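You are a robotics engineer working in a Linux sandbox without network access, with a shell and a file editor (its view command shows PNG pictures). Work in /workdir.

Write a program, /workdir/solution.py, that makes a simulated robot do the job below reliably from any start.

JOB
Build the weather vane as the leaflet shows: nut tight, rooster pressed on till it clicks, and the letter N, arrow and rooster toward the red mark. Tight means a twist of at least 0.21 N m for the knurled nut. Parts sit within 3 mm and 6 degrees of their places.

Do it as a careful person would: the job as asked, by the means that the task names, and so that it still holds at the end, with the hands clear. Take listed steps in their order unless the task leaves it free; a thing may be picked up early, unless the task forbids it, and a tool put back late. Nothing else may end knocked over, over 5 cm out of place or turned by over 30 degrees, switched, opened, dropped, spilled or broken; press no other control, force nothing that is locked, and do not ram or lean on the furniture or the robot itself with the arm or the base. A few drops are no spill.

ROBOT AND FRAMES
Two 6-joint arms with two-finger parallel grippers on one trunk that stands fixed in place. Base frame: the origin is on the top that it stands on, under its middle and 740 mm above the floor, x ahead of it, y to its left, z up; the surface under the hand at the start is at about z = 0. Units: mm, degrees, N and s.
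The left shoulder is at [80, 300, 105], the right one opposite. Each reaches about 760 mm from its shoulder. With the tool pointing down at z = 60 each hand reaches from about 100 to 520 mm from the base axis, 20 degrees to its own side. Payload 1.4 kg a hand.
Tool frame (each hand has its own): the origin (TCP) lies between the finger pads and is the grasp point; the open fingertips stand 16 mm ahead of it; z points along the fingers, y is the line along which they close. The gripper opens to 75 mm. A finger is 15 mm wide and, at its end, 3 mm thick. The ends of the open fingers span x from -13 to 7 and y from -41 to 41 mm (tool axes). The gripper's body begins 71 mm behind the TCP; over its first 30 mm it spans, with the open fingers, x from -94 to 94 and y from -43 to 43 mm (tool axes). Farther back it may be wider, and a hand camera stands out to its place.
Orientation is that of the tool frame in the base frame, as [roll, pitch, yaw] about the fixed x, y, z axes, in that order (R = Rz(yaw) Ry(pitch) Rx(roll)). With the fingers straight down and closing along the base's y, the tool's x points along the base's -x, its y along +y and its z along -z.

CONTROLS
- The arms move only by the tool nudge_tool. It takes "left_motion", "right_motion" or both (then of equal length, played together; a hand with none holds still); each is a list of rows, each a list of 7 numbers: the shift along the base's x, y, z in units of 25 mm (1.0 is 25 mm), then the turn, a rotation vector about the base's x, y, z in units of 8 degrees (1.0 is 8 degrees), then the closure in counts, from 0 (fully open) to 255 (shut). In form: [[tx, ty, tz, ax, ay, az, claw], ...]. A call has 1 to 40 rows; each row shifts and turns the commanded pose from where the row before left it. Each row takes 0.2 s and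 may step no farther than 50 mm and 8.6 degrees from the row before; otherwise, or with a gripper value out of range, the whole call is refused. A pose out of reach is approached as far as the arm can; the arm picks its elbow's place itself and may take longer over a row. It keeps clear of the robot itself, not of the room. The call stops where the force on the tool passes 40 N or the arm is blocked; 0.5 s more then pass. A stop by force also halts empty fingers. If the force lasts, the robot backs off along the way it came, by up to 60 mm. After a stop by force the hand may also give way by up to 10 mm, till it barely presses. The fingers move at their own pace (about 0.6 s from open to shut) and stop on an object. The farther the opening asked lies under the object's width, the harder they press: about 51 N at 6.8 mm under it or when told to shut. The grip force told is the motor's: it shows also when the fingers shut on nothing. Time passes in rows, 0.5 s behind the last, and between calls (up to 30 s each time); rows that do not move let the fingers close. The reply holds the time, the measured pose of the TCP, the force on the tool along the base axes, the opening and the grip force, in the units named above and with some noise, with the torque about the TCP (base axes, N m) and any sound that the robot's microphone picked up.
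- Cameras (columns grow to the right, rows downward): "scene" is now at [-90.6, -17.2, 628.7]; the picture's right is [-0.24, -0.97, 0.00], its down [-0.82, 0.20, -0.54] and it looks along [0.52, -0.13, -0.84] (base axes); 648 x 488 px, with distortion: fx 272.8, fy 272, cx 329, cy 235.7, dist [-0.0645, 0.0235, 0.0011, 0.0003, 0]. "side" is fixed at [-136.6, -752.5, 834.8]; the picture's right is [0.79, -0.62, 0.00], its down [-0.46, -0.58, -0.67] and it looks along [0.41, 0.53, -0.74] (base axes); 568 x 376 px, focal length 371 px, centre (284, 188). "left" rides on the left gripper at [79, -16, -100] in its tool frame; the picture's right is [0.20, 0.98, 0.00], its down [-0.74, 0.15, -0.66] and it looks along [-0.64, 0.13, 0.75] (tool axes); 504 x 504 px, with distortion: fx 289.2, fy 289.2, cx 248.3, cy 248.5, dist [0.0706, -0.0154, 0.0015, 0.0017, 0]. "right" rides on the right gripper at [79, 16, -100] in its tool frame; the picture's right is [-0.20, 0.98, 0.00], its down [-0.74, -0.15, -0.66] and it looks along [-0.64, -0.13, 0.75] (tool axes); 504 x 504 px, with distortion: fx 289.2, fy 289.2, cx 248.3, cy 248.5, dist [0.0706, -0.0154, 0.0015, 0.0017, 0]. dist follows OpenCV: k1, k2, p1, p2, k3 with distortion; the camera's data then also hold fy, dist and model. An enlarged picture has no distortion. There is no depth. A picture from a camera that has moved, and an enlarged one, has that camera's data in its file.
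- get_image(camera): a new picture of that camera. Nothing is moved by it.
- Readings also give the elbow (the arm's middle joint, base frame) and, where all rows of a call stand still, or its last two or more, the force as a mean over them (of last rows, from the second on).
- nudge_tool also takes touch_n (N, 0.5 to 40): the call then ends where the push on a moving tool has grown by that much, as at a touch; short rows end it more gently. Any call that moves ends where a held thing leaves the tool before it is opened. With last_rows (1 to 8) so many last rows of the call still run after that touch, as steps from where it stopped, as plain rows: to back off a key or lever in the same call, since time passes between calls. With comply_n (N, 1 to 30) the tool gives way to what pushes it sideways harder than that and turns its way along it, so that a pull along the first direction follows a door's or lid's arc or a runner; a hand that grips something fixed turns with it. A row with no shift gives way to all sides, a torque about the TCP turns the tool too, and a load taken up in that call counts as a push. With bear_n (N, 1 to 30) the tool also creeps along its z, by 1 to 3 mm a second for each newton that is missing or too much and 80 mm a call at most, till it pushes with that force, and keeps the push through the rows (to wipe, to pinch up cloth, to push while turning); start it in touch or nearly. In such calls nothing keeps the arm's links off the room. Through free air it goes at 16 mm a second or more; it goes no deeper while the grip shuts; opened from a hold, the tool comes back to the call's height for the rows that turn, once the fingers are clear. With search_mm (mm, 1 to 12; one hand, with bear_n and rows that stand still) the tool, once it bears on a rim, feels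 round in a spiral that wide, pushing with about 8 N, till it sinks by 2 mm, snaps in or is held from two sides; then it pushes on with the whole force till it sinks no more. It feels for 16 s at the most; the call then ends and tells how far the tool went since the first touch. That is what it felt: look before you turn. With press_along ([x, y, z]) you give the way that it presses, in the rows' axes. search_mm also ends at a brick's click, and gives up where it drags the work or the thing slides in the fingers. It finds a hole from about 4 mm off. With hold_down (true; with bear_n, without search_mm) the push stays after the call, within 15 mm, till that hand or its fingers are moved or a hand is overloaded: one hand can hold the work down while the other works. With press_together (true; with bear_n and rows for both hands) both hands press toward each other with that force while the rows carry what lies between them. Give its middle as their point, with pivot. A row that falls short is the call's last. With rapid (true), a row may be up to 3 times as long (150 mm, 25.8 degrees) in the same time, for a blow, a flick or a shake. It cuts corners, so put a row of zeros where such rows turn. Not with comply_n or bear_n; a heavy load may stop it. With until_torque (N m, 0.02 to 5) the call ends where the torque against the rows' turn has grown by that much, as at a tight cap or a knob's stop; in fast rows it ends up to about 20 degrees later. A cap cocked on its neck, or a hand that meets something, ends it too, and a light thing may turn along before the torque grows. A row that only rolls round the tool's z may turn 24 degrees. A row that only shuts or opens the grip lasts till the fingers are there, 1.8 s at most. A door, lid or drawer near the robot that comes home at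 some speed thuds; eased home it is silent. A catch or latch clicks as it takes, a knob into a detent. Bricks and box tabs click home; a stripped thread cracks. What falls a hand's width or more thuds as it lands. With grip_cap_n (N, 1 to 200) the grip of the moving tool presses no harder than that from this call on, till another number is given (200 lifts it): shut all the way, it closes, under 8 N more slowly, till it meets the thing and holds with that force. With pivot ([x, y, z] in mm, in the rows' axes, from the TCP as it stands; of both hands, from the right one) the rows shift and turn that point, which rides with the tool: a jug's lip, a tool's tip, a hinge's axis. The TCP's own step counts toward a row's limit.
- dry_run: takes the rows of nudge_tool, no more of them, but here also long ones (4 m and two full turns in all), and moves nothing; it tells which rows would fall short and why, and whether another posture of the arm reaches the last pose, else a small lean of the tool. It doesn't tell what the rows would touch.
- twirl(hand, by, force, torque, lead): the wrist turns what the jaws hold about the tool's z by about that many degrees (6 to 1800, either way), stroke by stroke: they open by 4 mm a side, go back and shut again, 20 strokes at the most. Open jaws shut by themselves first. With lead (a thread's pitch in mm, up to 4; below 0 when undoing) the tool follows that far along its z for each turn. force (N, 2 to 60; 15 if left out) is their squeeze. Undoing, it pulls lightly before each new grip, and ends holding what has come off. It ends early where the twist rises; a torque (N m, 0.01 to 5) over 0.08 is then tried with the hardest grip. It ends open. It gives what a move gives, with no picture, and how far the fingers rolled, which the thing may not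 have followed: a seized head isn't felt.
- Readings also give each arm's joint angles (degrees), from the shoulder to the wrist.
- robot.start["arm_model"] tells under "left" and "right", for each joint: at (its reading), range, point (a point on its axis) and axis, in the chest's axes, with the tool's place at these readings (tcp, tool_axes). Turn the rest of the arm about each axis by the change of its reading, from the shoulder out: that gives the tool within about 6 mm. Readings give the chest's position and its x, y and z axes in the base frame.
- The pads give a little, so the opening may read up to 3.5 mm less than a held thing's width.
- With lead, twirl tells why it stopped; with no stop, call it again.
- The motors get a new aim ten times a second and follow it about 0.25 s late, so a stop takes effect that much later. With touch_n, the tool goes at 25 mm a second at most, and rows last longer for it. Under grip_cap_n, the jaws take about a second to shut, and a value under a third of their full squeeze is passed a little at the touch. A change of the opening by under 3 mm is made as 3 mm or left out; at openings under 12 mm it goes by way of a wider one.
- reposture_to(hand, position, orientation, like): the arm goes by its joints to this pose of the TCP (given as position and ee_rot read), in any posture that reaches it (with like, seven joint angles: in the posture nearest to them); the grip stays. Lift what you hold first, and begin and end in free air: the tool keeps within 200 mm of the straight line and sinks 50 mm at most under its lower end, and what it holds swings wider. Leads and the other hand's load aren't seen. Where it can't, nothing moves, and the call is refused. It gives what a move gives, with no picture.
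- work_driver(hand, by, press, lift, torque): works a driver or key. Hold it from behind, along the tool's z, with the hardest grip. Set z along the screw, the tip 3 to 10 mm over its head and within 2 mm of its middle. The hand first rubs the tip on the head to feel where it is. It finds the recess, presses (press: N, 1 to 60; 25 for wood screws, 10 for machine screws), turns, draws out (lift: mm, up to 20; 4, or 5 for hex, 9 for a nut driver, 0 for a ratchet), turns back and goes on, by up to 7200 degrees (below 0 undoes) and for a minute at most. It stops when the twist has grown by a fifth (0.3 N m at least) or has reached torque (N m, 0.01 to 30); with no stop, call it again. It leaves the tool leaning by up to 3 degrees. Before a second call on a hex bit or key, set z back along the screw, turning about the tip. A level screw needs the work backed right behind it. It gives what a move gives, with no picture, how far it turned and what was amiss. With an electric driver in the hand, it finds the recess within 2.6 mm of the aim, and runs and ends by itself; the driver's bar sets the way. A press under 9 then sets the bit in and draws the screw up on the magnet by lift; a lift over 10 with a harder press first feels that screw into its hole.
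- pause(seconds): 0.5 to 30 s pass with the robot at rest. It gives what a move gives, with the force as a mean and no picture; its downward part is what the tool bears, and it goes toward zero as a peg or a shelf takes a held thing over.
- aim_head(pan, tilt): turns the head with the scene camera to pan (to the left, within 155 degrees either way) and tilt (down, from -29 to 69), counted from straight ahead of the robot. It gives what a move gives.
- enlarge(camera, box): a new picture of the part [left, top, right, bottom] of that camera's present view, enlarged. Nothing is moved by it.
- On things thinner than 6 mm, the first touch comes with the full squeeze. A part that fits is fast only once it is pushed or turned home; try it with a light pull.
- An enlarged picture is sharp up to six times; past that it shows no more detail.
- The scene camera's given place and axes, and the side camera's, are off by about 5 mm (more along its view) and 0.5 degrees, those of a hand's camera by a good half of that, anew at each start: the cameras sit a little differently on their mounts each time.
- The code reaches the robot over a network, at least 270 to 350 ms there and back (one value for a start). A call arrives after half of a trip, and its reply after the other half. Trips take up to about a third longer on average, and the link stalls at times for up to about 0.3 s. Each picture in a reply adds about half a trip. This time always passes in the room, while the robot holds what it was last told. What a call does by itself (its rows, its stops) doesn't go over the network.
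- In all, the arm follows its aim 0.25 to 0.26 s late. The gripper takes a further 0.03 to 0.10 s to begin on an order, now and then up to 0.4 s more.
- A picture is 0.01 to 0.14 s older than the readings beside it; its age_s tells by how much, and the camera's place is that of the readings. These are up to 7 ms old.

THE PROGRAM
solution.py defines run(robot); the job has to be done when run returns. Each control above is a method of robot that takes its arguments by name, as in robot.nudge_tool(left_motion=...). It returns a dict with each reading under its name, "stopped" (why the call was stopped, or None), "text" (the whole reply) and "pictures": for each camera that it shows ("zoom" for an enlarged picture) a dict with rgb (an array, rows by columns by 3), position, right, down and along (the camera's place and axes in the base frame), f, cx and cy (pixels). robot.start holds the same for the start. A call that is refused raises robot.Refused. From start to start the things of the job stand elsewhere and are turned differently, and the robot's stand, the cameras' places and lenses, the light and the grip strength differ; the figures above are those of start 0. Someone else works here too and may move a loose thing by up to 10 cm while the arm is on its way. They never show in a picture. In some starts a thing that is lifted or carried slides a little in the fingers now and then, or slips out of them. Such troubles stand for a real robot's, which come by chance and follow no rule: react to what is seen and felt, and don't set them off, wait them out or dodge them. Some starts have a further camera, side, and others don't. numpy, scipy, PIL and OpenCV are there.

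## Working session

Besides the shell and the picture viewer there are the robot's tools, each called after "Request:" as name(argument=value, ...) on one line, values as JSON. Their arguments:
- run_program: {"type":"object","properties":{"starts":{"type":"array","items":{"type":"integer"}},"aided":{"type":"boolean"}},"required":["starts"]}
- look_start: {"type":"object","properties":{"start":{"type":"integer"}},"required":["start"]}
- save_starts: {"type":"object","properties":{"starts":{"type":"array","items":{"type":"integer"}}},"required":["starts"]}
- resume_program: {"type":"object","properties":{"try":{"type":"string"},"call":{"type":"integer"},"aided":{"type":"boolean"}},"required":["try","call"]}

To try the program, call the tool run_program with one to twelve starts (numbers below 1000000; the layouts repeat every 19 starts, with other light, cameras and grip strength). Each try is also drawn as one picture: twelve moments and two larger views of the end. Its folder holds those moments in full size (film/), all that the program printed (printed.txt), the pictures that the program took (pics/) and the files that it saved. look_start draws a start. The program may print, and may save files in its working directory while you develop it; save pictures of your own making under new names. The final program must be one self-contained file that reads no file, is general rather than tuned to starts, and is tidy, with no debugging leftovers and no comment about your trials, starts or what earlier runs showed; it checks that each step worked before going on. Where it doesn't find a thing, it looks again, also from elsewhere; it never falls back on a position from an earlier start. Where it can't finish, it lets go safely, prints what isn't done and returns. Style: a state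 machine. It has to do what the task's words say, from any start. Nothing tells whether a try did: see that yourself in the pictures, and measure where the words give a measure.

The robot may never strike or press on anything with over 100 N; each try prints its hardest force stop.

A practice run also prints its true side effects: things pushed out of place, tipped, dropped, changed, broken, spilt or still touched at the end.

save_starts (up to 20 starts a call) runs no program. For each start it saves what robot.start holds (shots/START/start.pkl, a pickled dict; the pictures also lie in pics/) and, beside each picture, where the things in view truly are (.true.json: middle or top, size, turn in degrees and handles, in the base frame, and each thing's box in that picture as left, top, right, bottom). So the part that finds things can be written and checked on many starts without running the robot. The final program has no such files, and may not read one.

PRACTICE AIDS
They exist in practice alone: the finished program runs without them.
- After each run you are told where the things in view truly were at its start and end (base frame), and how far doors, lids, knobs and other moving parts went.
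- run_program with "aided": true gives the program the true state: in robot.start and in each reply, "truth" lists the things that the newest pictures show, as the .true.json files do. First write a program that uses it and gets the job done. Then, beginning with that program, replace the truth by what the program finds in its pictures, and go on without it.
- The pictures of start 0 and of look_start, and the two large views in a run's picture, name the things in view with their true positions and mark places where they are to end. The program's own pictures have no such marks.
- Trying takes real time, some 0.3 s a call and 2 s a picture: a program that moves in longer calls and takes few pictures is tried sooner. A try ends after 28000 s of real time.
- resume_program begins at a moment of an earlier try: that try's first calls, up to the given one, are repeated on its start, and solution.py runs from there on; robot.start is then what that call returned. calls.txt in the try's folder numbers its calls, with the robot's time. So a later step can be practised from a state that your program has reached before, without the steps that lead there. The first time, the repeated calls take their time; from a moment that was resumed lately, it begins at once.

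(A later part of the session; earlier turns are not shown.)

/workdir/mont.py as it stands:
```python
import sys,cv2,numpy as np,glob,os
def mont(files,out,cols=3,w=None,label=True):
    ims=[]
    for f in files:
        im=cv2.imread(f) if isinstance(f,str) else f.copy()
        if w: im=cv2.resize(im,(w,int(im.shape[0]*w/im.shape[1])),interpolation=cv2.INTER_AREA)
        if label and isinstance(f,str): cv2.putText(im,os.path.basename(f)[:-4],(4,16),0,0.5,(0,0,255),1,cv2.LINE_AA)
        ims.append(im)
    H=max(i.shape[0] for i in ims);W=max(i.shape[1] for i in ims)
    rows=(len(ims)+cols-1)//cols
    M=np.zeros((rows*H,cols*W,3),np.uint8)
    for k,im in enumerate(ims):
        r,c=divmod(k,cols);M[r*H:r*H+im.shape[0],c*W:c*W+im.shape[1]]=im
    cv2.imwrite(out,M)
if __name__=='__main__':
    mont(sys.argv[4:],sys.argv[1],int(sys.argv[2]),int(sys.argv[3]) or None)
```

```bash
cd /workdir && R=runs/053_start182; sed -n 2585,2760p $R/log.txt | cut -c1-210 | grep -v "^   @" | head -120
```

```text
 @1219 nut found 0.67 n167 off[ 5.1 -1.9 -3.7 0.6 -0.5 2.5] sd[5.1 5.2 2. 0.5 0.9 4. ] cpu0.1
 @1219 nut found 0.67 n163 off[ 4.7 -2.5 -2.9 2.2 -2.4 3.2] sd[6.4 6.5 2.2 1.2 1.5 5.6] cpu0.1
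#1220 t1991.0 r n7 d[-27.1 -2.7 -44.9 -0.5 0.2 -2.8] c69 -> p[151.7, -404.7, 37.2] F[1.3, 0.6, -0.7] M[0.0, -0.01, 0.0] gap54.3/0 
 @1221 nut found 0.69 n150 off[-0.2 1. -1.1 -0. 0.2 -1.1] sd[0.7 0.7 1.3 0.5 0.8 3.8] cpu0.1
 @1221 nut found 0.66 n164 off[-0.3 0.5 -1. 1.8 -0.2 -2. ] sd[4. 4. 1.6 1.2 1.5 5.4] cpu0.1
#1222 t1993.3 r n4 d[-10.7 -2.5 -21.2 -0.5 -0.2 1.6] c69 -> p[142.0, -406.6, 15.6] F[0.8, -0.2, -0.4] M[0.03, 0.02, -0.03] gap54.3/0 
#1223 t1994.5 r n1 d[-1.3 -1.1 0.9 0.2 -0.1 -0.2] c69 -> p[139.6, -406.7, 16.1] F[1.3, -0.7, 0.3] M[0.03, 0.06, 0.05] gap54.3/0 
#1224 t1995.5 r n1 d[ 1.1 -1. 0.4 0.2 0.2 -0.1] c69 -> p[141.3, -408.5, 16.0] F[-0.1, 1.7, 0.7] M[0.01, -0.04, 0.0] gap54.3/0 
#1225 t1997.2 r n1 d[0. 0. 0. 0. 0. 0.] c255 {'grip_cap_n': 200} -> p[141.6, -409.3, 15.7] F[-0.73, 0.67, 0.47] M[0.02, -0.02, -0.02] gap29.4/52 
#1226 t1999.3 r n7 d[-0.3 -1.7 16.1 -0.1 0.3 -0.1] c255 -> p[142.3, -410.9, 31.4] F[0.0, -0.2, -2.4] M[0.0, -0.03, -0.01] gap29.4/52 
== carry nut call 1226 t1999 real4251
 @1227 nut found 0.69 n130 off[-0.1 0.3 0.4 1.1 -0.9 -0.3] sd[0.8 0.7 1.2 1.5 0.8 0.8] cpu0.1
 @1227 nut found 0.73 n133 off[ 0. 0.3 0.6 1.3 -0.7 -0.3] sd[1. 2.6 2.8 4.2 1.8 1.7] cpu0.1
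LOAD True [ 0.31 -1.73 -0.23 -0.71 1.27 -0.17]
PLAN nut right tilt -29 w 30.7 cost 1.9 turn 345 skew None -> mast final [ 339. -150. 198.]
#1228 t2004.2 r n6 d[30.8 8.4 54. 0.4 -0. -0. ] c255 -> p[173.4, -402.2, 85.2] F[-1.4, -0.4, -1.0] M[-0.01, -0.01, 0.0] gap29.4/52 
#1229 t2008.3 r n40 d[139.8 252.2 202.1 48.4 -30.1 -87.4] c255 -> p[254.6, -258.5, 177.4] F[0.3, -0.9, -1.1] M[-0.05, 0.03, 0.01] gap0.0/37 heard: thud | stopped in row 17 (right hand): the held thing left the 
!! TROUBLE carry nut call 1229 Trouble('the nut slipped out of the fingers')
== recover nut call 1229 t2008 real4267
#1230 t2009.3 r n1 d[0. 0. 0. 0. 0. 0.] c255 -> p[254.6, -258.8, 177.2] F[0.15, -0.28, 0.07] M[-0.01, -0.01, 0.0] gap0.0/37 
#1231 t2010.3 l n1 d[-1.4 0.3 0.7 0.1 0.2 -0. ] c0 -> p[252.9, 454.6, 290.3] F[0.1, -0.3, 1.4] M[0.0, 0.02, 0.02] gap75.0/0 
== choose nut call 1231 t2010 real4270
== find nut call 1231 t2010 real4270
#1233 t2013.4 r n7 d[ 11.3 -48.9 16.8 -5.1 -4.5 28.6] c0 -> p[265.4, -306.7, 194.6] F[2.1, 0.3, 1.3] M[0.02, 0.01, -0.02] gap75.0/0 
#1235 t2016.0 r n5 d[ -6.1 16.5 -25.9 -0.3 -7.5 -9.9] c0 -> p[258.9, -290.1, 168.8] F[1.0, -0.7, 1.3] M[-0.02, 0.01, 0.03] gap75.0/0 
HUNT site call 1236 2 [ 342. -322. 0.] 0.91 [ 343. -327. 17.] up [-0. -0.01 -1. ] yaw 43
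#1237 t2028.1 r n15 d[ 55. -75.3 -44.2 1.2 -2.8 63.8] c0 -> p[313.6, -366.3, 124.5] F[-1.5, 0.7, -1.4] M[0.02, 0.04, -0.02] gap75.0/0 
HUNT site call 1238 3 [ 342. -322. 0.] 0.90 [ 345. -328. 1.] up [-0.01 0.01 1. ] yaw 16
 @1239 nut found 0.91 n194 off[-2.8 -0.6 1.3 0.1 -0.3 -0.5] sd[2.6 3.2 2.9 3. 3. 3. ] cpu0.1
HUNT sure True [ 346.2 -329.2 -0. ] up [-0.01 0. 1. ] low -0.1
== choose nut call 1239 t2028 real4322
== pick nut call 1239 t2028 real4322
PLAN nut right tilt 30 w 30.7 cost 0.1 turn 120 skew 0 -> mast final [ 338. -150. 198.]
#1240 t2043.6 r n9 d[ -5.4 34.4 -31.2 6.8 -9.9 -48.1] c69 -> p[309.0, -331.4, 92.8] F[1.7, -0.5, 0.8] M[0.01, 0.01, 0.01] gap54.9/0 
 @1241 nut found 0.91 n195 off[ 1.3 -0.3 -0.5 0.1 -0. 0. ] sd[1.7 1.4 1.9 0.6 2.8 1.1] cpu0.1
#1242 t2046.2 r n6 d[ 23. 0.8 -40.5 -0. 0.2 -0.3] c69 -> p[332.4, -330.1, 53.3] F[-0.7, 0.2, 0.2] M[0.01, 0.04, -0.05] gap54.9/0 
 @1243 nut found 0.90 n194 off[ 0.1 -0.4 0.3 0. -0. -0. ] sd[0.7 0.7 1.3 0.4 2.8 1. ] cpu0.1
#1244 t2048.6 r n5 d[ 11.5 -0.6 -22.1 0.5 0.1 0.1] c69 -> p[342.4, -331.6, 29.6] F[-0.4, 0.4, 0.7] M[-0.02, 0.0, 0.06] gap54.9/0 
#1245 t2049.5 r n1 d[ 2.3 1.3 0.7 -0.1 -0.4 0.1] c69 -> p[345.8, -330.3, 29.9] F[-1.7, -0.5, 0.3] M[0.0, 0.05, 0.0] gap54.9/0 
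#1246 t2051.2 r n1 d[0. 0. 0. 0. 0. 0.] c255 {'grip_cap_n': 200} -> p[345.7, -330.3, 30.0] F[0.22, -0.37, 0.31] M[0.01, 0.01, 0.02] gap30.0/53 
#1247 t2053.4 r n7 d[ 2.2 -0. 16.4 -0.1 -0.4 0.1] c255 -> p[347.6, -329.5, 45.5] F[-0.4, -0.5, -2.1] M[-0.03, 0.01, -0.01] gap30.0/52 
== carry nut call 1247 t2053 real4338
 @1248 nut found 0.92 n149 off[ 0.1 0.3 0.1 -0.3 0.1 0.1] sd[0.8 0.7 1.2 1.5 0.8 0.7] cpu0.0
LOAD True [ 0.22 0.07 0.24 -0.02 -0.27 0.07]
PLAN nut right tilt 30 w 30.7 cost 0.1 turn 120 skew None -> mast final [ 338. -150. 198.]
#1249 t2056.8 r n6 d[-31.2 -0.4 55. -0.1 -0. -0. ] c255 -> p[316.5, -331.0, 101.0] F[-0.1, 0.5, -1.4] M[0.0, -0.03, 0.02] gap29.7/52 
#1250 t2063.2 r n28 d[ 19.8 186.4 172.6 -1.9 -1.1 30. ] c255 -> p[335.4, -145.5, 275.3] F[0.8, 0.4, 0.8] M[-0.04, 0.08, 0.0] gap29.7/52 
 @1251 mast found 0.75 n86 off[ 0.6 -2.4 0.5 -0.3 0.1 0.1] sd[1.8 1.6 2. 0.7 2. 1. ] cpu0.1
 @1251 mast found 0.76 n85 off[ 0.5 -2.9 0.8 -0.1 0. 0.1] sd[3.5 3.4 3.6 1.1 2.5 1.3] cpu0.1
 @1251 cross found 0.73 n154 off[-0.6 0. 0.1 -0.1 0.2 -0.2] sd[0.7 1. 1.3 0.5 0.5 0.4] cpu0.1
 @1251 small ball found 0.90 n176 off[ 0. 0.3 0.3 -0.1 -0. -0. ] sd[0.6 0.7 1.1 0.6 3.1 1.2] cpu0.0
 @1251 nut found 0.84 n148 off[ 0.1 0. -0.1 0. 0. 0.1] sd[0.2 0.2 0.9 0.3 0.7 0.4] cpu0.0
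#1252 t2068.7 l n17 d[ 10.6 -489.2 34.3 -1.3 -0.9 -100.2] c0 -> p[264.3, -33.9, 326.1] F[-1.2, 1.6, -2.8] M[-0.01, -0.01, -0.01] gap75.0/0 
== insert nut call 1252 t2069 real4365
 @1253 mast found 0.74 n85 off[-1.1 -1.2 0.8 -0.1 0.1 0.1] sd[1. 1.3 1.5 0.5 2.1 0.5] cpu0.0
 @1253 mast found 0.77 n87 off[-1.5 -1.3 -0. 0.1 0. 0. ] sd[3.2 3.3 3.4 0.9 2.6 1. ] cpu0.1
 @1253 cross found 0.62 n25 off[-0.6 0.1 -0.5 0. -0.4 0.1] sd[0.3 0.9 1.4 0.2 0.2 0.3] cpu0.0
 @1253 small ball found 0.83 n133 off[-0.5 -0. -0.2 -0.1 0.4 0.1] sd[0.3 0.8 1.3 0.5 3.2 0.4] cpu0.0
 @1253 nut found 0.88 n93 off[ 2.7 -0.7 0.5 0.1 -0. 0.1] sd[0.8 0.7 1.3 0.3 0.8 0.3] cpu0.1
 @1254 mast found 0.77 n88 off[ 0.3 -0.6 0.6 -0.1 0. 0.1] sd[0.6 1. 1.2 0.4 2. 0.8] cpu0.0
 @1254 mast found 0.69 n80 off[-0.5 -3.6 9.6 0.5 -0.1 -0.2] sd[3.1 3.2 3.2 0.9 2.4 1.2] cpu0.1
 @1254 cross found 0.74 n152 off[-0.2 -0.2 0.1 0. 0. -0. ] sd[0.4 0.7 1. 0.3 0.3 0.3] cpu0.0
 @1254 small ball found 0.90 n176 off[-0.1 0. 0.3 -0.1 -0.1 -0. ] sd[0.3 0.5 0.9 0.4 3.1 1.1] cpu0.0
 @1254 nut found 0.84 n147 off[ 0.1 -0. 0.1 0.2 0. 0.1] sd[0.3 0.3 0.9 0.4 1.2 0.6] cpu0.0
OFF nut [ 2.53 -1.45 47.9 0.41 0.08 -0.23] grip [-0.25 0.05 0.36 -0.29 -0.18 0.15]
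#1255 t2071.9 r n2 d[-3.6 -0.1 -6.9 -0.3 -0.3 0.2] c255 -> p[332.2, -145.6, 267.7] F[1.5, -0.1, 1.0] M[-0.02, 0.04, 0.03] gap29.7/52 
#1256 t2072.9 r n1 d[ 1. 0. -0.4 0.1 -0.3 0. ] c255 -> p[333.0, -146.0, 267.3] F[0.5, 0.4, 0.3] M[-0.01, -0.01, -0.01] gap29.7/52 
 @1257 mast found 0.75 n84 off[-2.6 0.3 -0.6 0. -0.1 -0.1] sd[1.1 1.2 1.9 0.5 2.1 0.4] cpu0.1
 @1257 mast found 0.70 n80 off[-2.8 0.6 -2. 0.2 0. -0.2] sd[3.2 3.2 3.5 0.9 2.5 0.9] cpu0.1
 @1257 cross found 0.70 n92 off[-0.2 0.3 0.2 -0.1 -0.3 0.3] sd[0.4 0.9 1.5 0.3 0.3 0.3] cpu0.0
 @1257 small ball found 0.83 n164 off[-0.4 -0.1 0.1 0. 0.2 0.1] sd[0.3 0.8 1.3 0.5 3.2 0.4] cpu0.0
 @1257 nut found 0.91 n92 off[0.2 0. 0. 0.1 0. 0.1] sd[0.4 0.5 1.3 0.4 1.2 0.3] cpu0.0
 @1258 mast found 0.68 n71 off[-0. 1.4 -0.4 0.2 -0.1 0. ] sd[0.6 0.9 1.1 0.3 2. 0.7] cpu0.1
 @1258 mast found 0.54 n108 off[ 0.8 0.3 -9.7 -0.2 -1.6 1. ] sd[3.1 3.1 3.2 0.9 2.4 1.2] cpu0.1
 @1258 cross found 0.75 n200 off[-0.3 -0.4 0.4 0.1 -0.1 0. ] sd[0.4 0.6 0.9 0.2 0.3 0.2] cpu0.0
 @1258 small ball found 0.87 n190 off[-0.1 -0.1 0.3 -0.1 -0. 0.1] sd[0.2 0.5 0.8 0.4 3. 1.1] cpu0.0
 @1258 nut found 0.86 n145 off[ 0. -0. -0.2 0.1 -0. -0. ] sd[0.2 0.2 0.7 0.3 1.2 0.5] cpu0.0
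OFF nut [ 1.48 -0.96 39.22 0.21 0.14 -0.09] grip [-1.13 -0.13 1.62 -0.39 -0.27 0.22]
#1259 t2075.8 r n1 d[-2.4 -0.1 -1.2 -0.1 -0.2 0.1] c255 -> p[330.8, -146.0, 265.9] F[-0.9, 0.2, -2.9] M[0.01, -0.01, -0.04] gap29.7/52 
#1260 t2076.7 r n1 d[ 1.3 -0.3 -0.5 -0.1 0.2 -0.3] c255 -> p[332.0, -146.6, 265.8] F[-2.4, -0.9, -4.2] M[0.02, -0.01, -0.05] gap29.7/52 
 @1261 mast found 0.73 n69 off[-0.3 2.7 -2.7 0.2 0. 0.1] sd[0.4 1.1 1.3 0.4 2. 0.3] cpu0.0
 @1261 mast found 0.72 n67 off[-0.3 1.2 0.3 0.3 0.1 0.1] sd[3. 3.2 3.3 0.9 2.5 0.9] cpu0.1
 @1261 cross found 0.75 n115 off[ 0.1 0. 0. -0. 0. 0.1] sd[0.2 0.8 1.2 0.2 0.2 0.2] cpu0.0
 @1261 small ball found 0.87 n167 off[ 0. -0.2 0.3 0. -0. 0. ] sd[0.2 0.7 1.2 0.5 3.2 0.4] cpu0.0
 @1261 nut found 0.87 n93 off[ 0.7 0.4 -0.1 0. 0. 0.1] sd[0.4 0.5 1.2 0.3 1.2 0.3] cpu0.0
 @1262 mast found 0.77 n68 off[ 0.4 1.6 -1.3 0.2 0. 0.1] sd[0.5 0.9 1. 0.3 1.9 0.7] cpu0.1
 @1262 mast found 0.74 n65 off[-0.3 -0.1 1.8 0.7 -0.1 -0. ] sd[3. 3.1 3.2 0.9 2.4 1.2] cpu0.1
 @1262 cross found 0.78 n200 off[-0.4 -0.4 0.6 0.1 -0.1 0.1] sd[0.3 0.6 0.8 0.2 0.2 0.2] cpu0.0
 @1262 small ball found 0.86 n191 off[-0.1 -0.2 0.6 -0. -0.2 0.1] sd[0.2 0.4 0.8 0.4 3. 1.1] cpu0.0
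 @1262 nut found 0.84 n145 off[ 0. -0. -0.2 0. -0. -0. ] sd[0.2 0.2 0.7 0.2 1.2 0.5] cpu0.0
OFF nut [ 1.29 -0.69 37.32 -0.12 -0.25 -0.11] grip [-1.31 -0.17 1.9 -0.4 -0.29 0.23]
#1263 t2079.6 r n1 d[-1.9 -0.3 0.6 -0. 0.3 0.1] c255 -> p[331.1, -146.3, 266.1] F[0.8, 0.8, 0.0] M[0.0, -0.02, 0.05] gap29.7/52 
 @1264 mast found 0.73 n69 off[-0.2 2. -2. 0.1 0. 0.1] sd[0.3 1.1 1.3 0.4 2. 0.3] cpu0.1
 @1264 mast found 0.72 n67 off[-0.1 1. 0.1 0.2 0. 0.1] sd[3. 3.2 3.3 0.9 2.5 0.9] cpu0.1
 @1264 cross found 0.76 n118 off[-0. -0.1 0.2 -0.1 0. 0.1] sd[0.2 0.8 1.2 0.2 0.2 0.2] cpu0.0
 @1264 small ball found 0.88 n169 off[-0. -0.2 0.3 -0. 0. 0. ] sd[0.2 0.7 1.2 0.5 3.2 0.4] cpu0.0
 @1264 nut found 0.85 n93 off[ 0.1 0.6 -0.6 -0. 0. 0. ] sd[0.3 0.5 1.2 0.3 1.2 0.3] cpu0.0
 @1265 mast found 0.71 n70 off[ 0.3 -1.2 1.2 -0.1 -0.1 -0.1] sd[0.5 0.9 1. 0.3 1.9 0.7] cpu0.1
 @1265 mast found 0.74 n70 off[ 0.7 -0.8 1.9 -0.4 0.1 0. ] sd[3. 3.1 3.2 0.9 2.4 1.2] cpu0.1
 @1265 cross found 0.75 n208 off[ 0.3 -0. 0.1 0. 0.1 -0. ] sd[0.3 0.6 0.8 0.2 0.2 0.2] cpu0.0
 @1265 small ball found 0.88 n192 off[ 0.1 0. 0.3 0. -0.2 0. ] sd[0.2 0.4 0.8 0.4 3. 1.1] cpu0.0
 @1265 nut found 0.85 n145 off[ 0. -0. -0.1 0. -0. -0. ] sd[0.1 0.2 0.7 0.2 1.2 0.5] cpu0.0
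OFF nut [ 0.35 -0.47 37.59 -0.15 -0.18 0.12] grip [-1.37 -0.17 1.98 -0.41 -0.27 0.23]
#1266 t2084.7 r n11 d[ 0.2 0.8 -40. 0.1 -0.1 -0.1] c255 {'touch_n': 15} -> p[331.3, -145.9, 226.6] F[0.2, 0.0, 0.5] M[0.01, 0.03, 0.0] gap29.7/52 
 @1267 cross found 0.82 n436 off[-0.1 -0. 0. -0.1 0.1 0.1] sd[0.9 0.8 1.5 0.6 1. 0.6] cpu0.2
 @1267 large ball found 0.92 n12 off[-0.1 0.1 0. -0. 0. 0. ] sd[0.4 1. 1.3 0.7 3.1 0.6] cpu0.0
 @1267 small ball found 0.87 n148 off[-0.5 -0.4 -0.1 -0.1 1.3 0.1] sd[0.2 0.7 1.2 0.5 3.2 0.4] cpu0.0
 @1267 nut found 0.86 n90 off[ 0.1 -0.3 -0.3 -0. 0. 0.1] sd[0.7 0.8 1.3 0.3 1.2 0.3] cpu0.0
 @1268 mast found 0.77 n43 off[-0.3 -0.4 0.4 0. 0. -0.1] sd[0.8 0.8 1. 0.3 1.9 0.7] cpu0.1
 @1268 mast found 0.59 n74 off[-4.1 6. -0.4 0.7 -0.7 -1.6] sd[3.1 3.1 3.2 0.9 2.4 1.2] cpu0.1
 @1268 cross found 0.84 n454 off[ 0.3 0.2 0.8 0.1 -0.5 0.1] sd[0.4 0.5 0.8 0.2 0.3 0.2] cpu0.1
 @1268 large ball found 1.00 n15 off[-0.4 -0.4 0.5 0. 0.1 -0. ] sd[0.5 0.6 0.9 0.6 2.9 1.2] cpu0.0
 @1268 small ball found 0.87 n147 off[-0. -0.2 0.1 0. 0.1 -0. ] sd[0.2 0.3 0.7 0.4 2.9 1.1] cpu0.0
 @1268 nut found 0.79 n132 off[-0. -0. -0.2 0. -0. -0. ] sd[0.1 0.2 0.6 0.2 1.2 0.5] cpu0.0
 @1268 nut found 0.83 n135 off[-0.1 0.1 -1. 0.3 -0.1 -0.1] sd[0.7 2.5 2.6 3.9 2. 1.6] cpu0.1
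OFF nut [ 1.3 -0.27 -2.44 -0.13 0.09 -0.92] grip [-1.48 -0.19 2.14 -0.37 -0.24 0.22]
== release nut call 1268 t2085 real4416
#1269 t2088.0 r n1 d[ 0.6 0.2 -0. -0.1 -0.2 -0. ] c255 -> p[331.2, -145.9, 226.6] F[1.1, 1.6, -0.8] M[0.0, 0.01, 0.0] gap29.7/52 
#1270 t2089.2 r n1 d[0. 0. 0. 0. 0. 0.] c110 -> p[331.9, -145.7, 227.0] F[0.45, 0.35, -0.34] M[-0.02, -0.01, -0.01] gap42.8/0 
#1271 t2091.2 r n6 d[-15.5 -8.5 30.2 -0. -0. 0. ] c110 -> p[318.1, -152.3, 258.4] F[-0.3, 0.0, -1.3] M[0.02, -0.01, 0.01] gap42.8/0 
```

```bash
cd /workdir && R=runs/053_start182; ls $R/ov | awk -F. '$1>1255 && $1<1300' | tr '\n' ' '; grep "^SEAT" $R/log.txt
```

```text
1257.jpg 1258.jpg 1261.jpg 1262.jpg 1264.jpg 1265.jpg 1267.jpg 1268.jpg 1272.jpg 1276.jpg 1280.jpg SEAT mast [-0.31 -0.15 0.1 -0.2 0.12 0.04] mast 0.0
SEAT sleeve [-0.02 -0.51 -0.21 0.34 -0.41 0. ] mast -0.5
SEAT large ball [ -8.02 21.37 0.21 -3.51 -0.98 -67.11] mast 0.3
SEAT large ball [ 7.98 -11.72 0.03 -0.73 -0.4 -68.82] mast 0.7
SEAT large ball [ 0.01 0.51 -0.51 0.01 -0.61 -0.16] mast 3.3
SEAT -- mast 3.3 base [ 337.7 -149.4 -0. ] -90.1
SEAT cross [-0.37 0.02 -1.63 -0.07 0.54 0.04] mast -0.2 cross -0.1
SEAT S [ 0.17 -0.37 0.06 -0.31 -0.79 -0.27] mast -0.7 cross -0.9
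SEAT N [-0.07 0.15 0.91 -1.37 0.12 1.04] mast -0.7 cross -0.9
SEAT N [-0.36 0.22 -0.31 -0.11 0.49 0.22] mast -0.3 cross -0.9
SEAT W [-0.05 0.26 -0.32 -0.16 -0.77 3.72] mast -0.7 cross -0.1
SEAT E [-0.21 -0.09 -0.57 0.2 0.17 -1.04] mast -0.4 cross 0.5
SEAT small ball [-0.24 -0.16 -0.32 -0.05 0.21 -0.01] mast 0.6 cross 1.0
SEAT nut [-0.61 -0.2 -5.88 -0.07 -0.05 1.53] mast 1.8 cross 1.2
```

```bash
cd /workdir && for R in runs/05[0-3]_start*; do echo -n "$(basename $R): "; grep "^OFF nut" $R/log.txt | tail -1 | cut -c9-45 | tr '\n' ' '; grep "^SEAT nut" $R/log.txt | cut -c9-35 | tr '\n' ' '; grep -c "find nut" $R/log.txt; done 2>/dev/null | tail -36; echo; grep -l "== find nut" runs/*/log.txt
```

```text
051_start160: [ 0.41 0.1 0.63 0.26 -0.48 0.4 ] grip  [ 0.11 -0.18 0.5 0.2 0.05  0
051_start161: [ 0.52 -0.52 0.96 0.5 -0.55 0.28] gri  [ 0.32 -0.12 0.96 -0.5 0.4 0
051_start162: [ 0.41 0.01 0.68 0.23 -0.17 0.32] gri  [-0.17 0.18 0.22 -0.01 0.2 0
051_start163: [ 0.29 0.11 3.06 -0.36 -2.7 -0.5 ] gr  [-0.02 -0.44 0.59 -0.08 -0 0
051_start164: 0
051_start165: [ 0.59 0.19 0.49 -0.03 -0.53 0.09] gr  [ 0.13 -0.22 0.37 0.11 0.  0
051_start166: [ 0.7 -0.18 0.7 0.11 -0.82 0.09] grip  [-0.11 0.1 0.39 0.1 0.13 - 0
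051_start167: [ 0.3 0.2 1.08 -0.07 -0.09 0.27] grip  [ -2.25 -2.14 0.04 0.07 0.  [-0.18 -0.07 0.92 -0.01 0. 0
051_start168: [-0.12 -0.02 0.63 -0.17 -0.71 0.5 ] g  [-0.07 -0.12 0.37 0.23 -0. 0
051_start169: [ 1.39 -0.24 0.02 0.1 -0.56 0.11] gri  [ 0.02 0.01 0.52 0.22 -0.2 0
051_start170: [ 0.72 -0.02 -0.04 -0.08 -0.73 0.4 ]   [-0.63 -0.91 0.02 0.01 0.0  [-0.01 -0.11 0.45 0. 0.15  0
051_start171: [ 0.17 -0.39 0.64 0.12 -0.39 -0.08] g  [ 0.35 -0.32 0.7 -0.07 0.2 1
052_start164: [ 1.2 -0.1 0.37 -0.06 0.1 -0.15] grip  [-0.04 -0.01 0.62 0.01 0.0 0
052_start172: [ 0.47 0.12 0.39 -0.1 -0.09 0.24] gri  [ -1.73 0.37 0.02 -0. 0.01  [-0.29 0.35 0.29 0.13 -0.3 0
052_start173: [ 0.8 0.12 -0.21 0.03 -0.51 -0.14] gr  [-0.43 0.26 0.05 -0.23 -0. 0
052_start174: [-0.06 0.17 1.43 -0.02 0.5 -2.16] gri  [ 0.05 -0.01 0.98 0.3 -0.0 0
052_start175: [-2.94 0.49 1.62 -0.63 -2.38 -0.7 ] g  [-0.03 -0.16 0.27 1.1 -0.3 0
052_start176: [-0.62 -0.08 1. -0.07 -0.06 -0.2 ] gr  [ 0.54 -2.73 0.03 0. 0.07   [ 0.2 -0.51 0.66 0.05 0.19 0
052_start177: [ 0.66 -0.37 0.72 0.25 -0.67 -0.07] g  [ 0.19 -0.26 1.16 -0.13 0. 0
052_start178: [ 0.97 0.28 0.95 0.11 0.35 -1.2 ] gri  [ 0.01 0.13 0.79 0.04 -0.0 0
052_start179: [ 0.02 0.3 0.41 -0.11 -0.34 0.29] gri  [ 0.08 -0.24 0.25 0.34 -0. 0
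052_start180: [ 0.89 0.22 0.03 0.21 -0.36 -0.3 ] gr  [ 0.11 -0.3 0.27 -0.38 -0. 0
052_start181: [ 1.25 -0.16 -0.16 -0.15 -0.63 0.27]   [ 0.02 -0.2 0.25 -0.11 -0. 0
052_start182: 0
053_start164: [ 0.72 -0.1 0.33 0.29 -0.19 0.79] gri  [-0.14 0.09 0.49 -0.29 0.1 0
053_start182: [ 1.3 -0.27 -2.44 -0.13 0.09 -0.92] g  [-0.61 -0.2 -5.88 -0.07 -0 1
053_start183: [-0.48 0.15 0.59 -0.37 -0.5 0.03] gri  [ 0.02 -0.09 0.38 -0.29 -0 0
053_start184: [ 1.01 -0.04 0.97 0.3 -0.54 0.32] gri  [ 0.2 -0.09 1.1 0.05 0.08  0
053_start185: [ 1.61 -0.08 -0.52 -0.01 -0.6 0.1 ] g  [-0.23 0.15 0.03 0.18 0.09 0
053_start186: [ 0.43 0.06 1.53 -0.19 -0.75 -0.09] g  [-0.19 -0.1 1.09 -0.01 -0. 0
053_start187: [ 0.61 0.04 -0.55 -0.05 -0.39 0.06] g  [-0.29 -0.03 -0.07 0.41 -0 1
053_start188: [ 0.86 0.09 0.36 0.11 -0.78 0.14] gri  [ 0.06 -0.13 0.62 0.28 -0. 0
053_start189: [ 0.86 -0.12 0.98 0.11 -0.76 -0.85] g  [ 0.08 0.05 1.27 -0.02 0.4 0
053_start190: [ 0.71 0.19 -0.21 -0.11 -0.25 0.22] g  [-0.07 -0.06 0.14 0.3 -0.1 0
053_start191: [-0.25 0.01 0.76 -0.08 -0.32 0.33] gr  [ -0.29 0.81 0.03 0.02 -0.  [ 0.04 -0.26 0.12 -0.01 -0 0
053_start192: [ 1.71 -0.38 0.24 0.11 -0.56 0.21] gr  [-0.06 0.05 0.5 -0.08 -0.2 0

runs/040_start106/log.txt
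runs/047_start127/log.txt
runs/047_start129/log.txt
runs/051_start171/log.txt
runs/053_start182/log.txt
runs/053_start187/log.txt
```

```bash
cd /workdir && R=runs/053_start182; ls $R/m | grep png | awk -F. '$1>1210 && $1<1282' | tr '\n' ' '; python3 mont.py v/a.png 3 500 $R/m/1221.png $R/m/1227.png $R/m/1243.png $R/m/1248.png $R/m/1272.png $R/m/1276.png
```

```text
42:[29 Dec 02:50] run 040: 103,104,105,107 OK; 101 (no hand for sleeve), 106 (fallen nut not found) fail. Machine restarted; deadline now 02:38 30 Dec
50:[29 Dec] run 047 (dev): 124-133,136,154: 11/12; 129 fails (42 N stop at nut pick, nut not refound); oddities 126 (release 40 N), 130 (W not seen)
```

View /workdir/v/a.png

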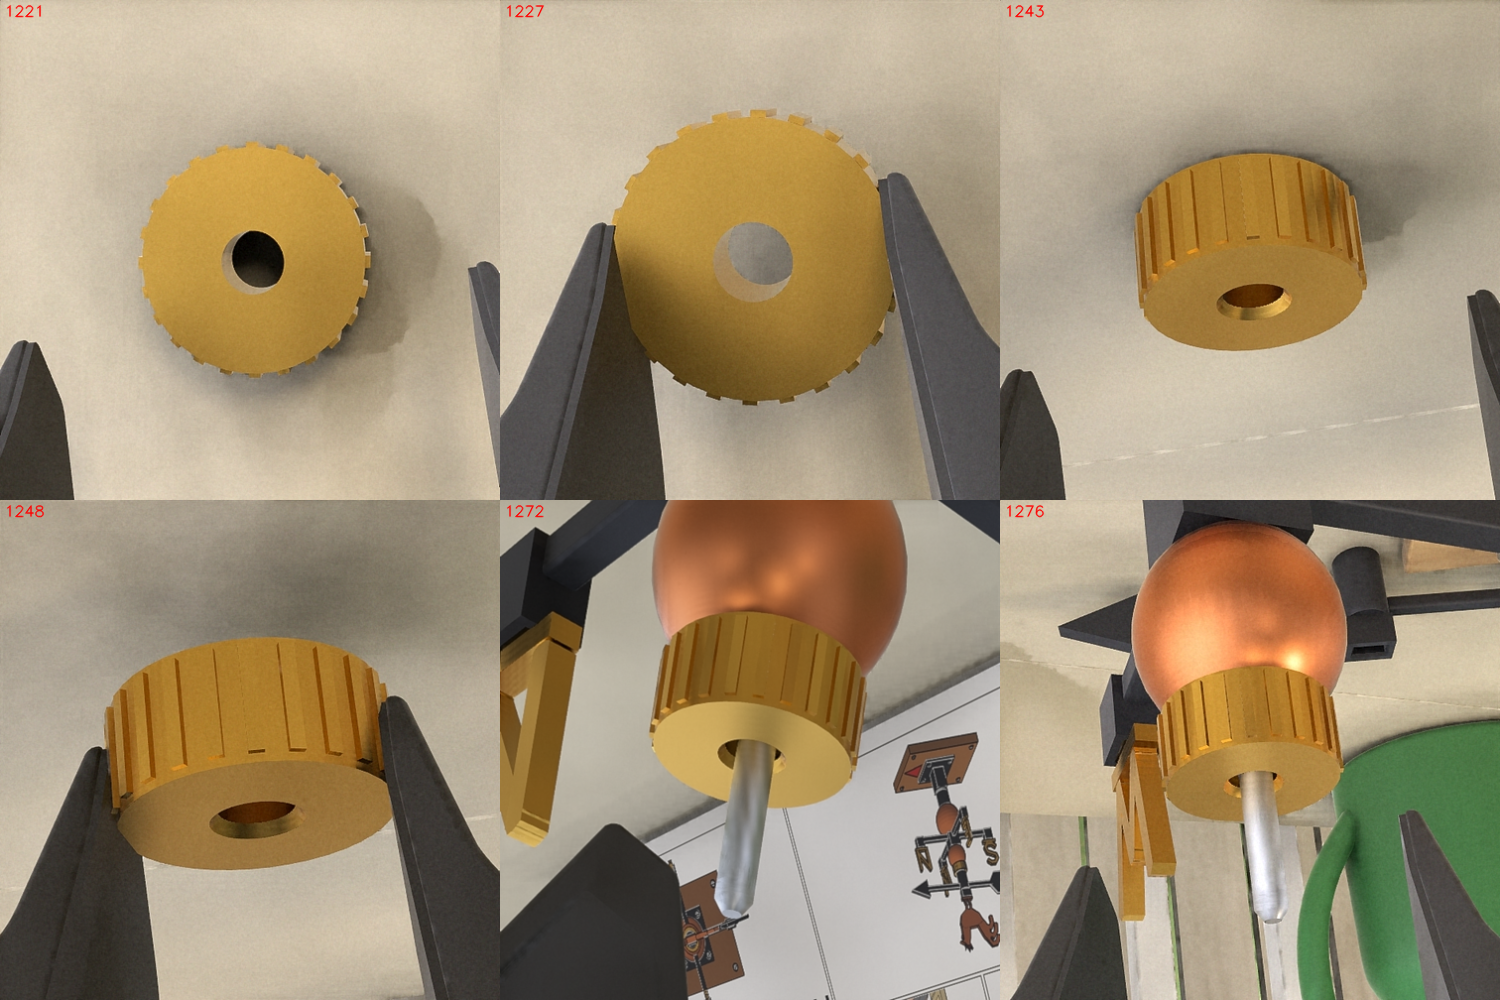

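```bash
cd /workdir && R=runs/053_start182; sed -n 415,720p $R/log.txt | grep "^==\|^OFF\|^HUNT\|^PLAN\|^LOAD\|touch_n\|^!!" | cut -c1-200 | head -70
```

```text
PLAN large ball left tilt 51 w 56 cost 1.8 turn 30 skew None -> mast final [ 338. -149. 86.]
!! TROUBLE carry large ball call 283 Trouble('the large ball slipped out of the fingers')
== recover large ball call 283 t496 real896
== choose large ball call 285 t498 real898
== find large ball call 285 t498 real899
HUNT site call 293 2 [375. -17. 0.] 0.83 [346. -11. 2.] up [0.15 0.23 0.96] yaw 160
HUNT site call 295 3 [375. -17. 0.] 0.80 [355. -10. 2.] up [-0.01 -0.18 0.98] yaw 46
HUNT sure True [354.7 -10.6 3. ] up [ 0.02 -0.23 0.97] low 0.2
== choose large ball call 296 t537 real1026
== pick large ball call 296 t537 real1026
PLAN large ball right tilt 58 w 56 cost 1.8 turn 120 skew 0 -> mast final [ 338. -149. 86.]
== carry large ball call 304 t581 real1050
LOAD True [ 2. -1.97 0.27 -1.59 -0.38 -0.38]
PLAN large ball right tilt 58 w 56 cost 0.4 turn 120 skew None -> mast final [ 338. -149. 86.]
== insert large ball call 312 t604 real1099
OFF large ball [ -8.68 -0.77 155.03 0.03 -1.7 0.23] grip [-0.21 -0.05 0.81 0.65 -2.03 -1.88]
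OFF large ball [ 0.27 -0.06 152.16 -0.49 -0.33 -0.21] grip [-0.2 -0.02 0.92 1.06 -2.47 -2.54]
OFF large ball [ 1.23 -0.49 148.94 -0.53 -0.13 0.03] grip [-0.24 -0.02 1.04 1.35 -2.86 -3.08]
OFF large ball [ 0.66 -1.14 149.53 -0.73 -0.17 0.06] grip [-0.17 -0.01 0.97 1.53 -3.17 -3.72]
OFF large ball [ 0.61 -0.31 149.9 -0.43 -0.29 -0.16] grip [-0.11 0.02 0.92 1.86 -3.4 -4.06]
OFF large ball [ 1.02 0.16 150.4 0.06 -0.16 -0.1 ] grip [-0.09 0.04 0.9 2.13 -3.55 -4.21]
#339 t636.6 r n33 d[ 2.1 1.5 -152.8 -0.1 0.1 -0.1] c255 {'touch_n': 15} -> p[355.6, -139.2, 166.8] F[5.6, 2.3, 5.9] M[0.1, -0.04, -0.07] gap54.3/52 
OFF large ball [34.88 -8.45 32.32 -2.23 -9.21 -0.85] grip [-0.04 0.05 0.84 2.06 -3.69 -4.15]
OFF large ball [ 39.26 -7.88 35.64 -1.31 -12.18 -0.18] grip [ 0.26 0.08 0.7 1.96 -6.37 -4.04]
OFF large ball [ -3.37 0.14 150.4 -1.45 -2. -1.57] grip [ 0.21 0.1 1.06 2.89 -7.7 -4.54]
OFF large ball [ 1.28 -0.09 149.45 -0.31 -0.3 -0.33] grip [ 0.27 0.15 1.05 3.35 -8.1 -4.9 ]
OFF large ball [ -0.06 -0.62 148.81 -0.66 0.37 -0.24] grip [ 0.28 0.18 1.08 3.75 -8.18 -5.15]
OFF large ball [ 0.15 -0.35 149.39 -0.36 -0.27 -0.28] grip [ 0.31 0.2 1.08 4. -8.38 -5.35]
OFF large ball [ 0.44 0.04 149.93 -0.17 0.16 -0.28] grip [ 0.31 0.23 1.07 4.34 -8.38 -5.47]
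#376 t682.6 r n33 d[ 2.5 1.7 -152.4 -0.2 0.1 -0.1] c255 {'touch_n': 15} -> p[357.4, -137.5, 166.9] F[3.3, -0.2, 8.9] M[0.13, 0.0, 0.07] gap54.3/52 
OFF large ball [39.15 -8.81 35.28 -1.09 -9.55 0.22] grip [ 0.21 0.22 1.24 4.35 -8.17 -5.36]
OFF large ball [ 37.42 -9.52 38.23 -1.36 -11.18 -0.53] grip [ 0.68 0.32 0.49 4.43 -7.7 -5.26]
OFF large ball [ 5.2 2.01 150.94 -0.99 0.43 -0.5 ] grip [ 0.58 0.32 0.69 4.83 -7.83 -5.63]
OFF large ball [ 1.58 -0.04 151.83 -0.64 -0.02 -0.22] grip [ 0.51 0.33 0.84 5.26 -8.06 -5.98]
OFF large ball [ 2.09 -0.56 148.67 -0.01 -0.25 -0.03] grip [ 0.48 0.34 0.89 5.49 -8.14 -6.17]
OFF large ball [ 1.13 -0.54 147.5 -0.14 0.19 0.08] grip [ 0.52 0.35 0.86 5.67 -8.22 -6.32]
OFF large ball [ 2.06 -0.88 149.21 -0.17 0.17 -0.09] grip [ 0.5 0.36 0.89 5.82 -8.24 -6.43]
#407 t722.5 r n33 d[ 0.5 0.8 -152.7 0. -0.1 -0.1] c255 {'touch_n': 15} -> p[358.4, -140.0, 165.0] F[3.1, 0.9, 9.1] M[0.12, 0.0, -0.02] gap54.3/51 
OFF large ball [ 38.21 -11.42 33.22 -1.77 -9.69 -0.14] grip [ 0.41 0.34 1.07 5.77 -8.28 -6.3 ]
OFF large ball [ 37.6 -10.87 36.27 -2.09 -12.28 0.48] grip [ 0.75 0.34 0.72 4.9 -8.69 -6.98]
```

```bash
cd /workdir && R=runs/053_start182; sed -n 1216,2000p $R/log.txt | grep "^==\|^HUNT\|^PLAN\|^LOAD\|^!!\|^SEAT" | cut -c1-200 | head -60
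```

```text
!! TROUBLE insert large ball call 610 Trouble('the large ball does not go in')
== recover large ball call 610 t1004 real2138
== carry large ball call 612 t1006 real2145
LOAD True [ 9.74 -8.59 2.51 -16.54 -13.32 -1.46]
PLAN large ball right tilt 44 w 56 cost 0.5 turn 285 skew None -> None rest [ 270. -400. 0.]
== set_down large ball call 617 t1028 real2192
LOAD True [ 5.43 -8.79 -4.54 -16.81 -14.4 -1.75]
== release large ball call 621 t1032 real2202
== check large ball call 624 t1037 real2209
SEAT large ball [ -8.02 21.37 0.21 -3.51 -0.98 -67.11] mast 0.3
== choose large ball call 625 t1037 real2210
== pick large ball call 625 t1037 real2210
PLAN large ball right tilt 42 w 56 cost 2.8 turn 120 skew 0 -> mast final [ 335. -149. 86.]
== carry large ball call 635 t1059 real2238
LOAD True [-0.21 -0.1 0.48 -0.39 1.96 -0.07]
PLAN large ball right tilt 44 w 56 cost 2.3 turn 120 skew None -> mast final [ 335. -149. 86.]
== insert large ball call 640 t1075 real2270
!! TROUBLE insert large ball call 749 Trouble('the large ball does not go in')
== recover large ball call 749 t1212 real2619
== carry large ball call 752 t1216 real2625
LOAD True [ 0.94 -1.07 0.51 -2.34 1.59 0.5 ]
PLAN large ball right tilt 44 w 56 cost 2.2 turn 120 skew None -> mast final [ 336. -149. 86.]
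== insert large ball call 758 t1230 real2649
!! TROUBLE insert large ball call 881 Trouble('the large ball does not go in')
== recover large ball call 881 t1366 real2978
== carry large ball call 884 t1369 real2983
LOAD True [ 2.23 -2.26 1.39 -5.19 1.63 1.56]
PLAN large ball right tilt 44 w 56 cost 0.2 turn 300 skew None -> None rest [ 270. -400. 0.]
== set_down large ball call 888 t1384 real3015
LOAD True [ 2.24 -2.23 1.4 -5.14 1.51 1.6 ]
== release large ball call 892 t1388 real3023
== check large ball call 895 t1393 real3030
SEAT large ball [ 7.98 -11.72 0.03 -0.73 -0.4 -68.82] mast 0.7
== choose large ball call 896 t1393 real3031
== pick large ball call 896 t1393 real3031
PLAN large ball right tilt 30 w 56 cost 3.0 turn 120 skew 0 -> mast final [ 336. -149. 86.]
!! TROUBLE pick large ball call 899 Trouble('the large ball is not where it was')
== recover large ball call 899 t1404 real3046
== choose large ball call 901 t1407 real3048
== find large ball call 901 t1407 real3048
HUNT site call 907 2 [ 287. -421. 0.] 0.82 [ 256. -426. 29.] up [-0.15 0.98 -0.11] yaw 123
HUNT site call 909 3 [ 287. -421. 0.] 0.86 [ 299. -399. 23.] up [-0.36 0.93 0.11] yaw -60
HUNT sure True [ 300. -399.1 24.6] up [-0.41 0.91 0.11] low -0.3
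== choose large ball call 910 t1434 real3133
== pick large ball call 910 t1434 real3133
PLAN large ball right tilt 74 w 56 cost 0.8 turn 90 skew 0 -> mast final [ 336. -149. 86.]
== carry large ball call 918 t1469 real3153
LOAD True [ 0.87 -2.06 0.42 -0.37 0.03 -0.08]
PLAN large ball right tilt 74 w 56 cost 0.2 turn 90 skew None -> mast final [ 336. -149. 86.]
== insert large ball call 924 t1490 real3193
== release large ball call 954 t1523 real3272
== check large ball call 957 t1529 real3279
SEAT large ball [ 0.01 0.51 -0.51 0.01 -0.61 -0.16] mast 3.3
== choose large ball call 958 t1529 real3281
== review large ball call 958 t1529 real3281
== finish large ball call 958 t1529 real3281
SEAT -- mast 3.3 base [ 337.7 -149.4 -0. ] -90.1
== choose cross call 960 t1554 real3322
== pick cross call 960 t1554 real3322
PLAN cross right tilt 38 w 24.8 cost 0.3 turn 90 skew 0 -> mast final [ 335. -151. 136.]
```

```bash
cd /workdir && R=runs/053_start182; ls $R/ov | awk -F. '$1>288 && $1<316' | tr '\n' ' '; sed -n 421,470p $R/log.txt | grep "large ball" | cut -c1-150; python3 mont.py v/a.png 4 400 $(ls $R/ov/*.jpg | awk -F/ '{n=$NF+0} n>288 && n<316' | head -12)
```

```text
0291.jpg 0293.jpg 0295.jpg 0296.jpg 0298.jpg 0300.jpg 0305.jpg 0309.jpg 0311.jpg 0313.jpg 0314.jpg == choose large ball call 285 t498 real898
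== find large ball call 285 t498 real899
 @296 large ball found 0.63 n312 off[-0.3 1.7 -2.5 -1.7 1.4 -3.7] sd[2.9 3. 3.2 3. 3. 3. ] cpu0.1
== choose large ball call 296 t537 real1026
== pick large ball call 296 t537 real1026
PLAN large ball right tilt 58 w 56 cost 1.8 turn 120 skew 0 -> mast final [ 338. -149. 86.]
 @298 large ball found 0.62 n285 off[ 0.3 1.5 -2.4 1.3 12.8 1.4] sd[1.8 1.6 1.9 0.6 2.4 0.6] cpu0.2
 @298 large ball found 0.60 n286 off[-0.4 2.1 -3.4 2.2 16. 0. ] sd[4.4 1.7 4.4 1.2 4.6 1.2] cpu0.1
 @300 large ball found 0.44 n183 off[-0.3 -0.8 5. -0.3 -0.1 0.1] sd[1.1 1.1 1.5 0.5 0.7 0.5] cpu0.1
 @300 large ball found 0.84 n184 off[-0.4 -0.8 6. -1.3 1.9 0.1] sd[4.1 1.3 4.2 1.2 4. 1.1] cpu0.0
== carry large ball call 304 t581 real1050
 @305 large ball found 0.74 n168 off[-1.3 0.2 2.2 -2.2 2.1 -2.5] sd[0.9 0.8 1.3 1.6 1.4 1.2] cpu0.1
 @305 large ball found 0.85 n166 off[-0.8 0.1 2.3 -0.6 -0. -1.6] sd[1.2 2.6 2.8 1.8 1.4 1.3] cpu0.1
PLAN large ball right tilt 58 w 56 cost 0.4 turn 120 skew None -> mast final [ 338. -149. 86.]
 @309 large ball found 0.70 n168 off[-0.4 -0.3 1.4 -1.4 0.6 -0.9] sd[0.4 0.3 1. 0.7 1.3 0.8] cpu0.0
 @309 large ball found 0.75 n167 off[-0.2 -0.4 2.3 -4.3 1.1 -0.4] sd[0.8 2.5 2.7 1.1 1.3 0.9] cpu0.1
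 @311 large ball found 0.47 n254 off[-1.4 1.4 -9.4 2.9 0.4 -0.2] sd[1.7 1.6 2. 0.8 1.3 0.8] cpu0.1
 @311 large ball found 0.47 n255 off[ -0.8 1.6 -10.3 3.4 -0.1 0.9] sd[2.6 3. 2.6 1. 1.3 1. ] cpu0.0
== insert large ball call 312 t604 real1099
 @313 large ball found 0.81 n140 off[ 0.4 -1.7 -0.2 -0.6 -0.1 0.3] sd[1.7 1.6 2. 0.8 1.3 0.7] cpu0.1
```

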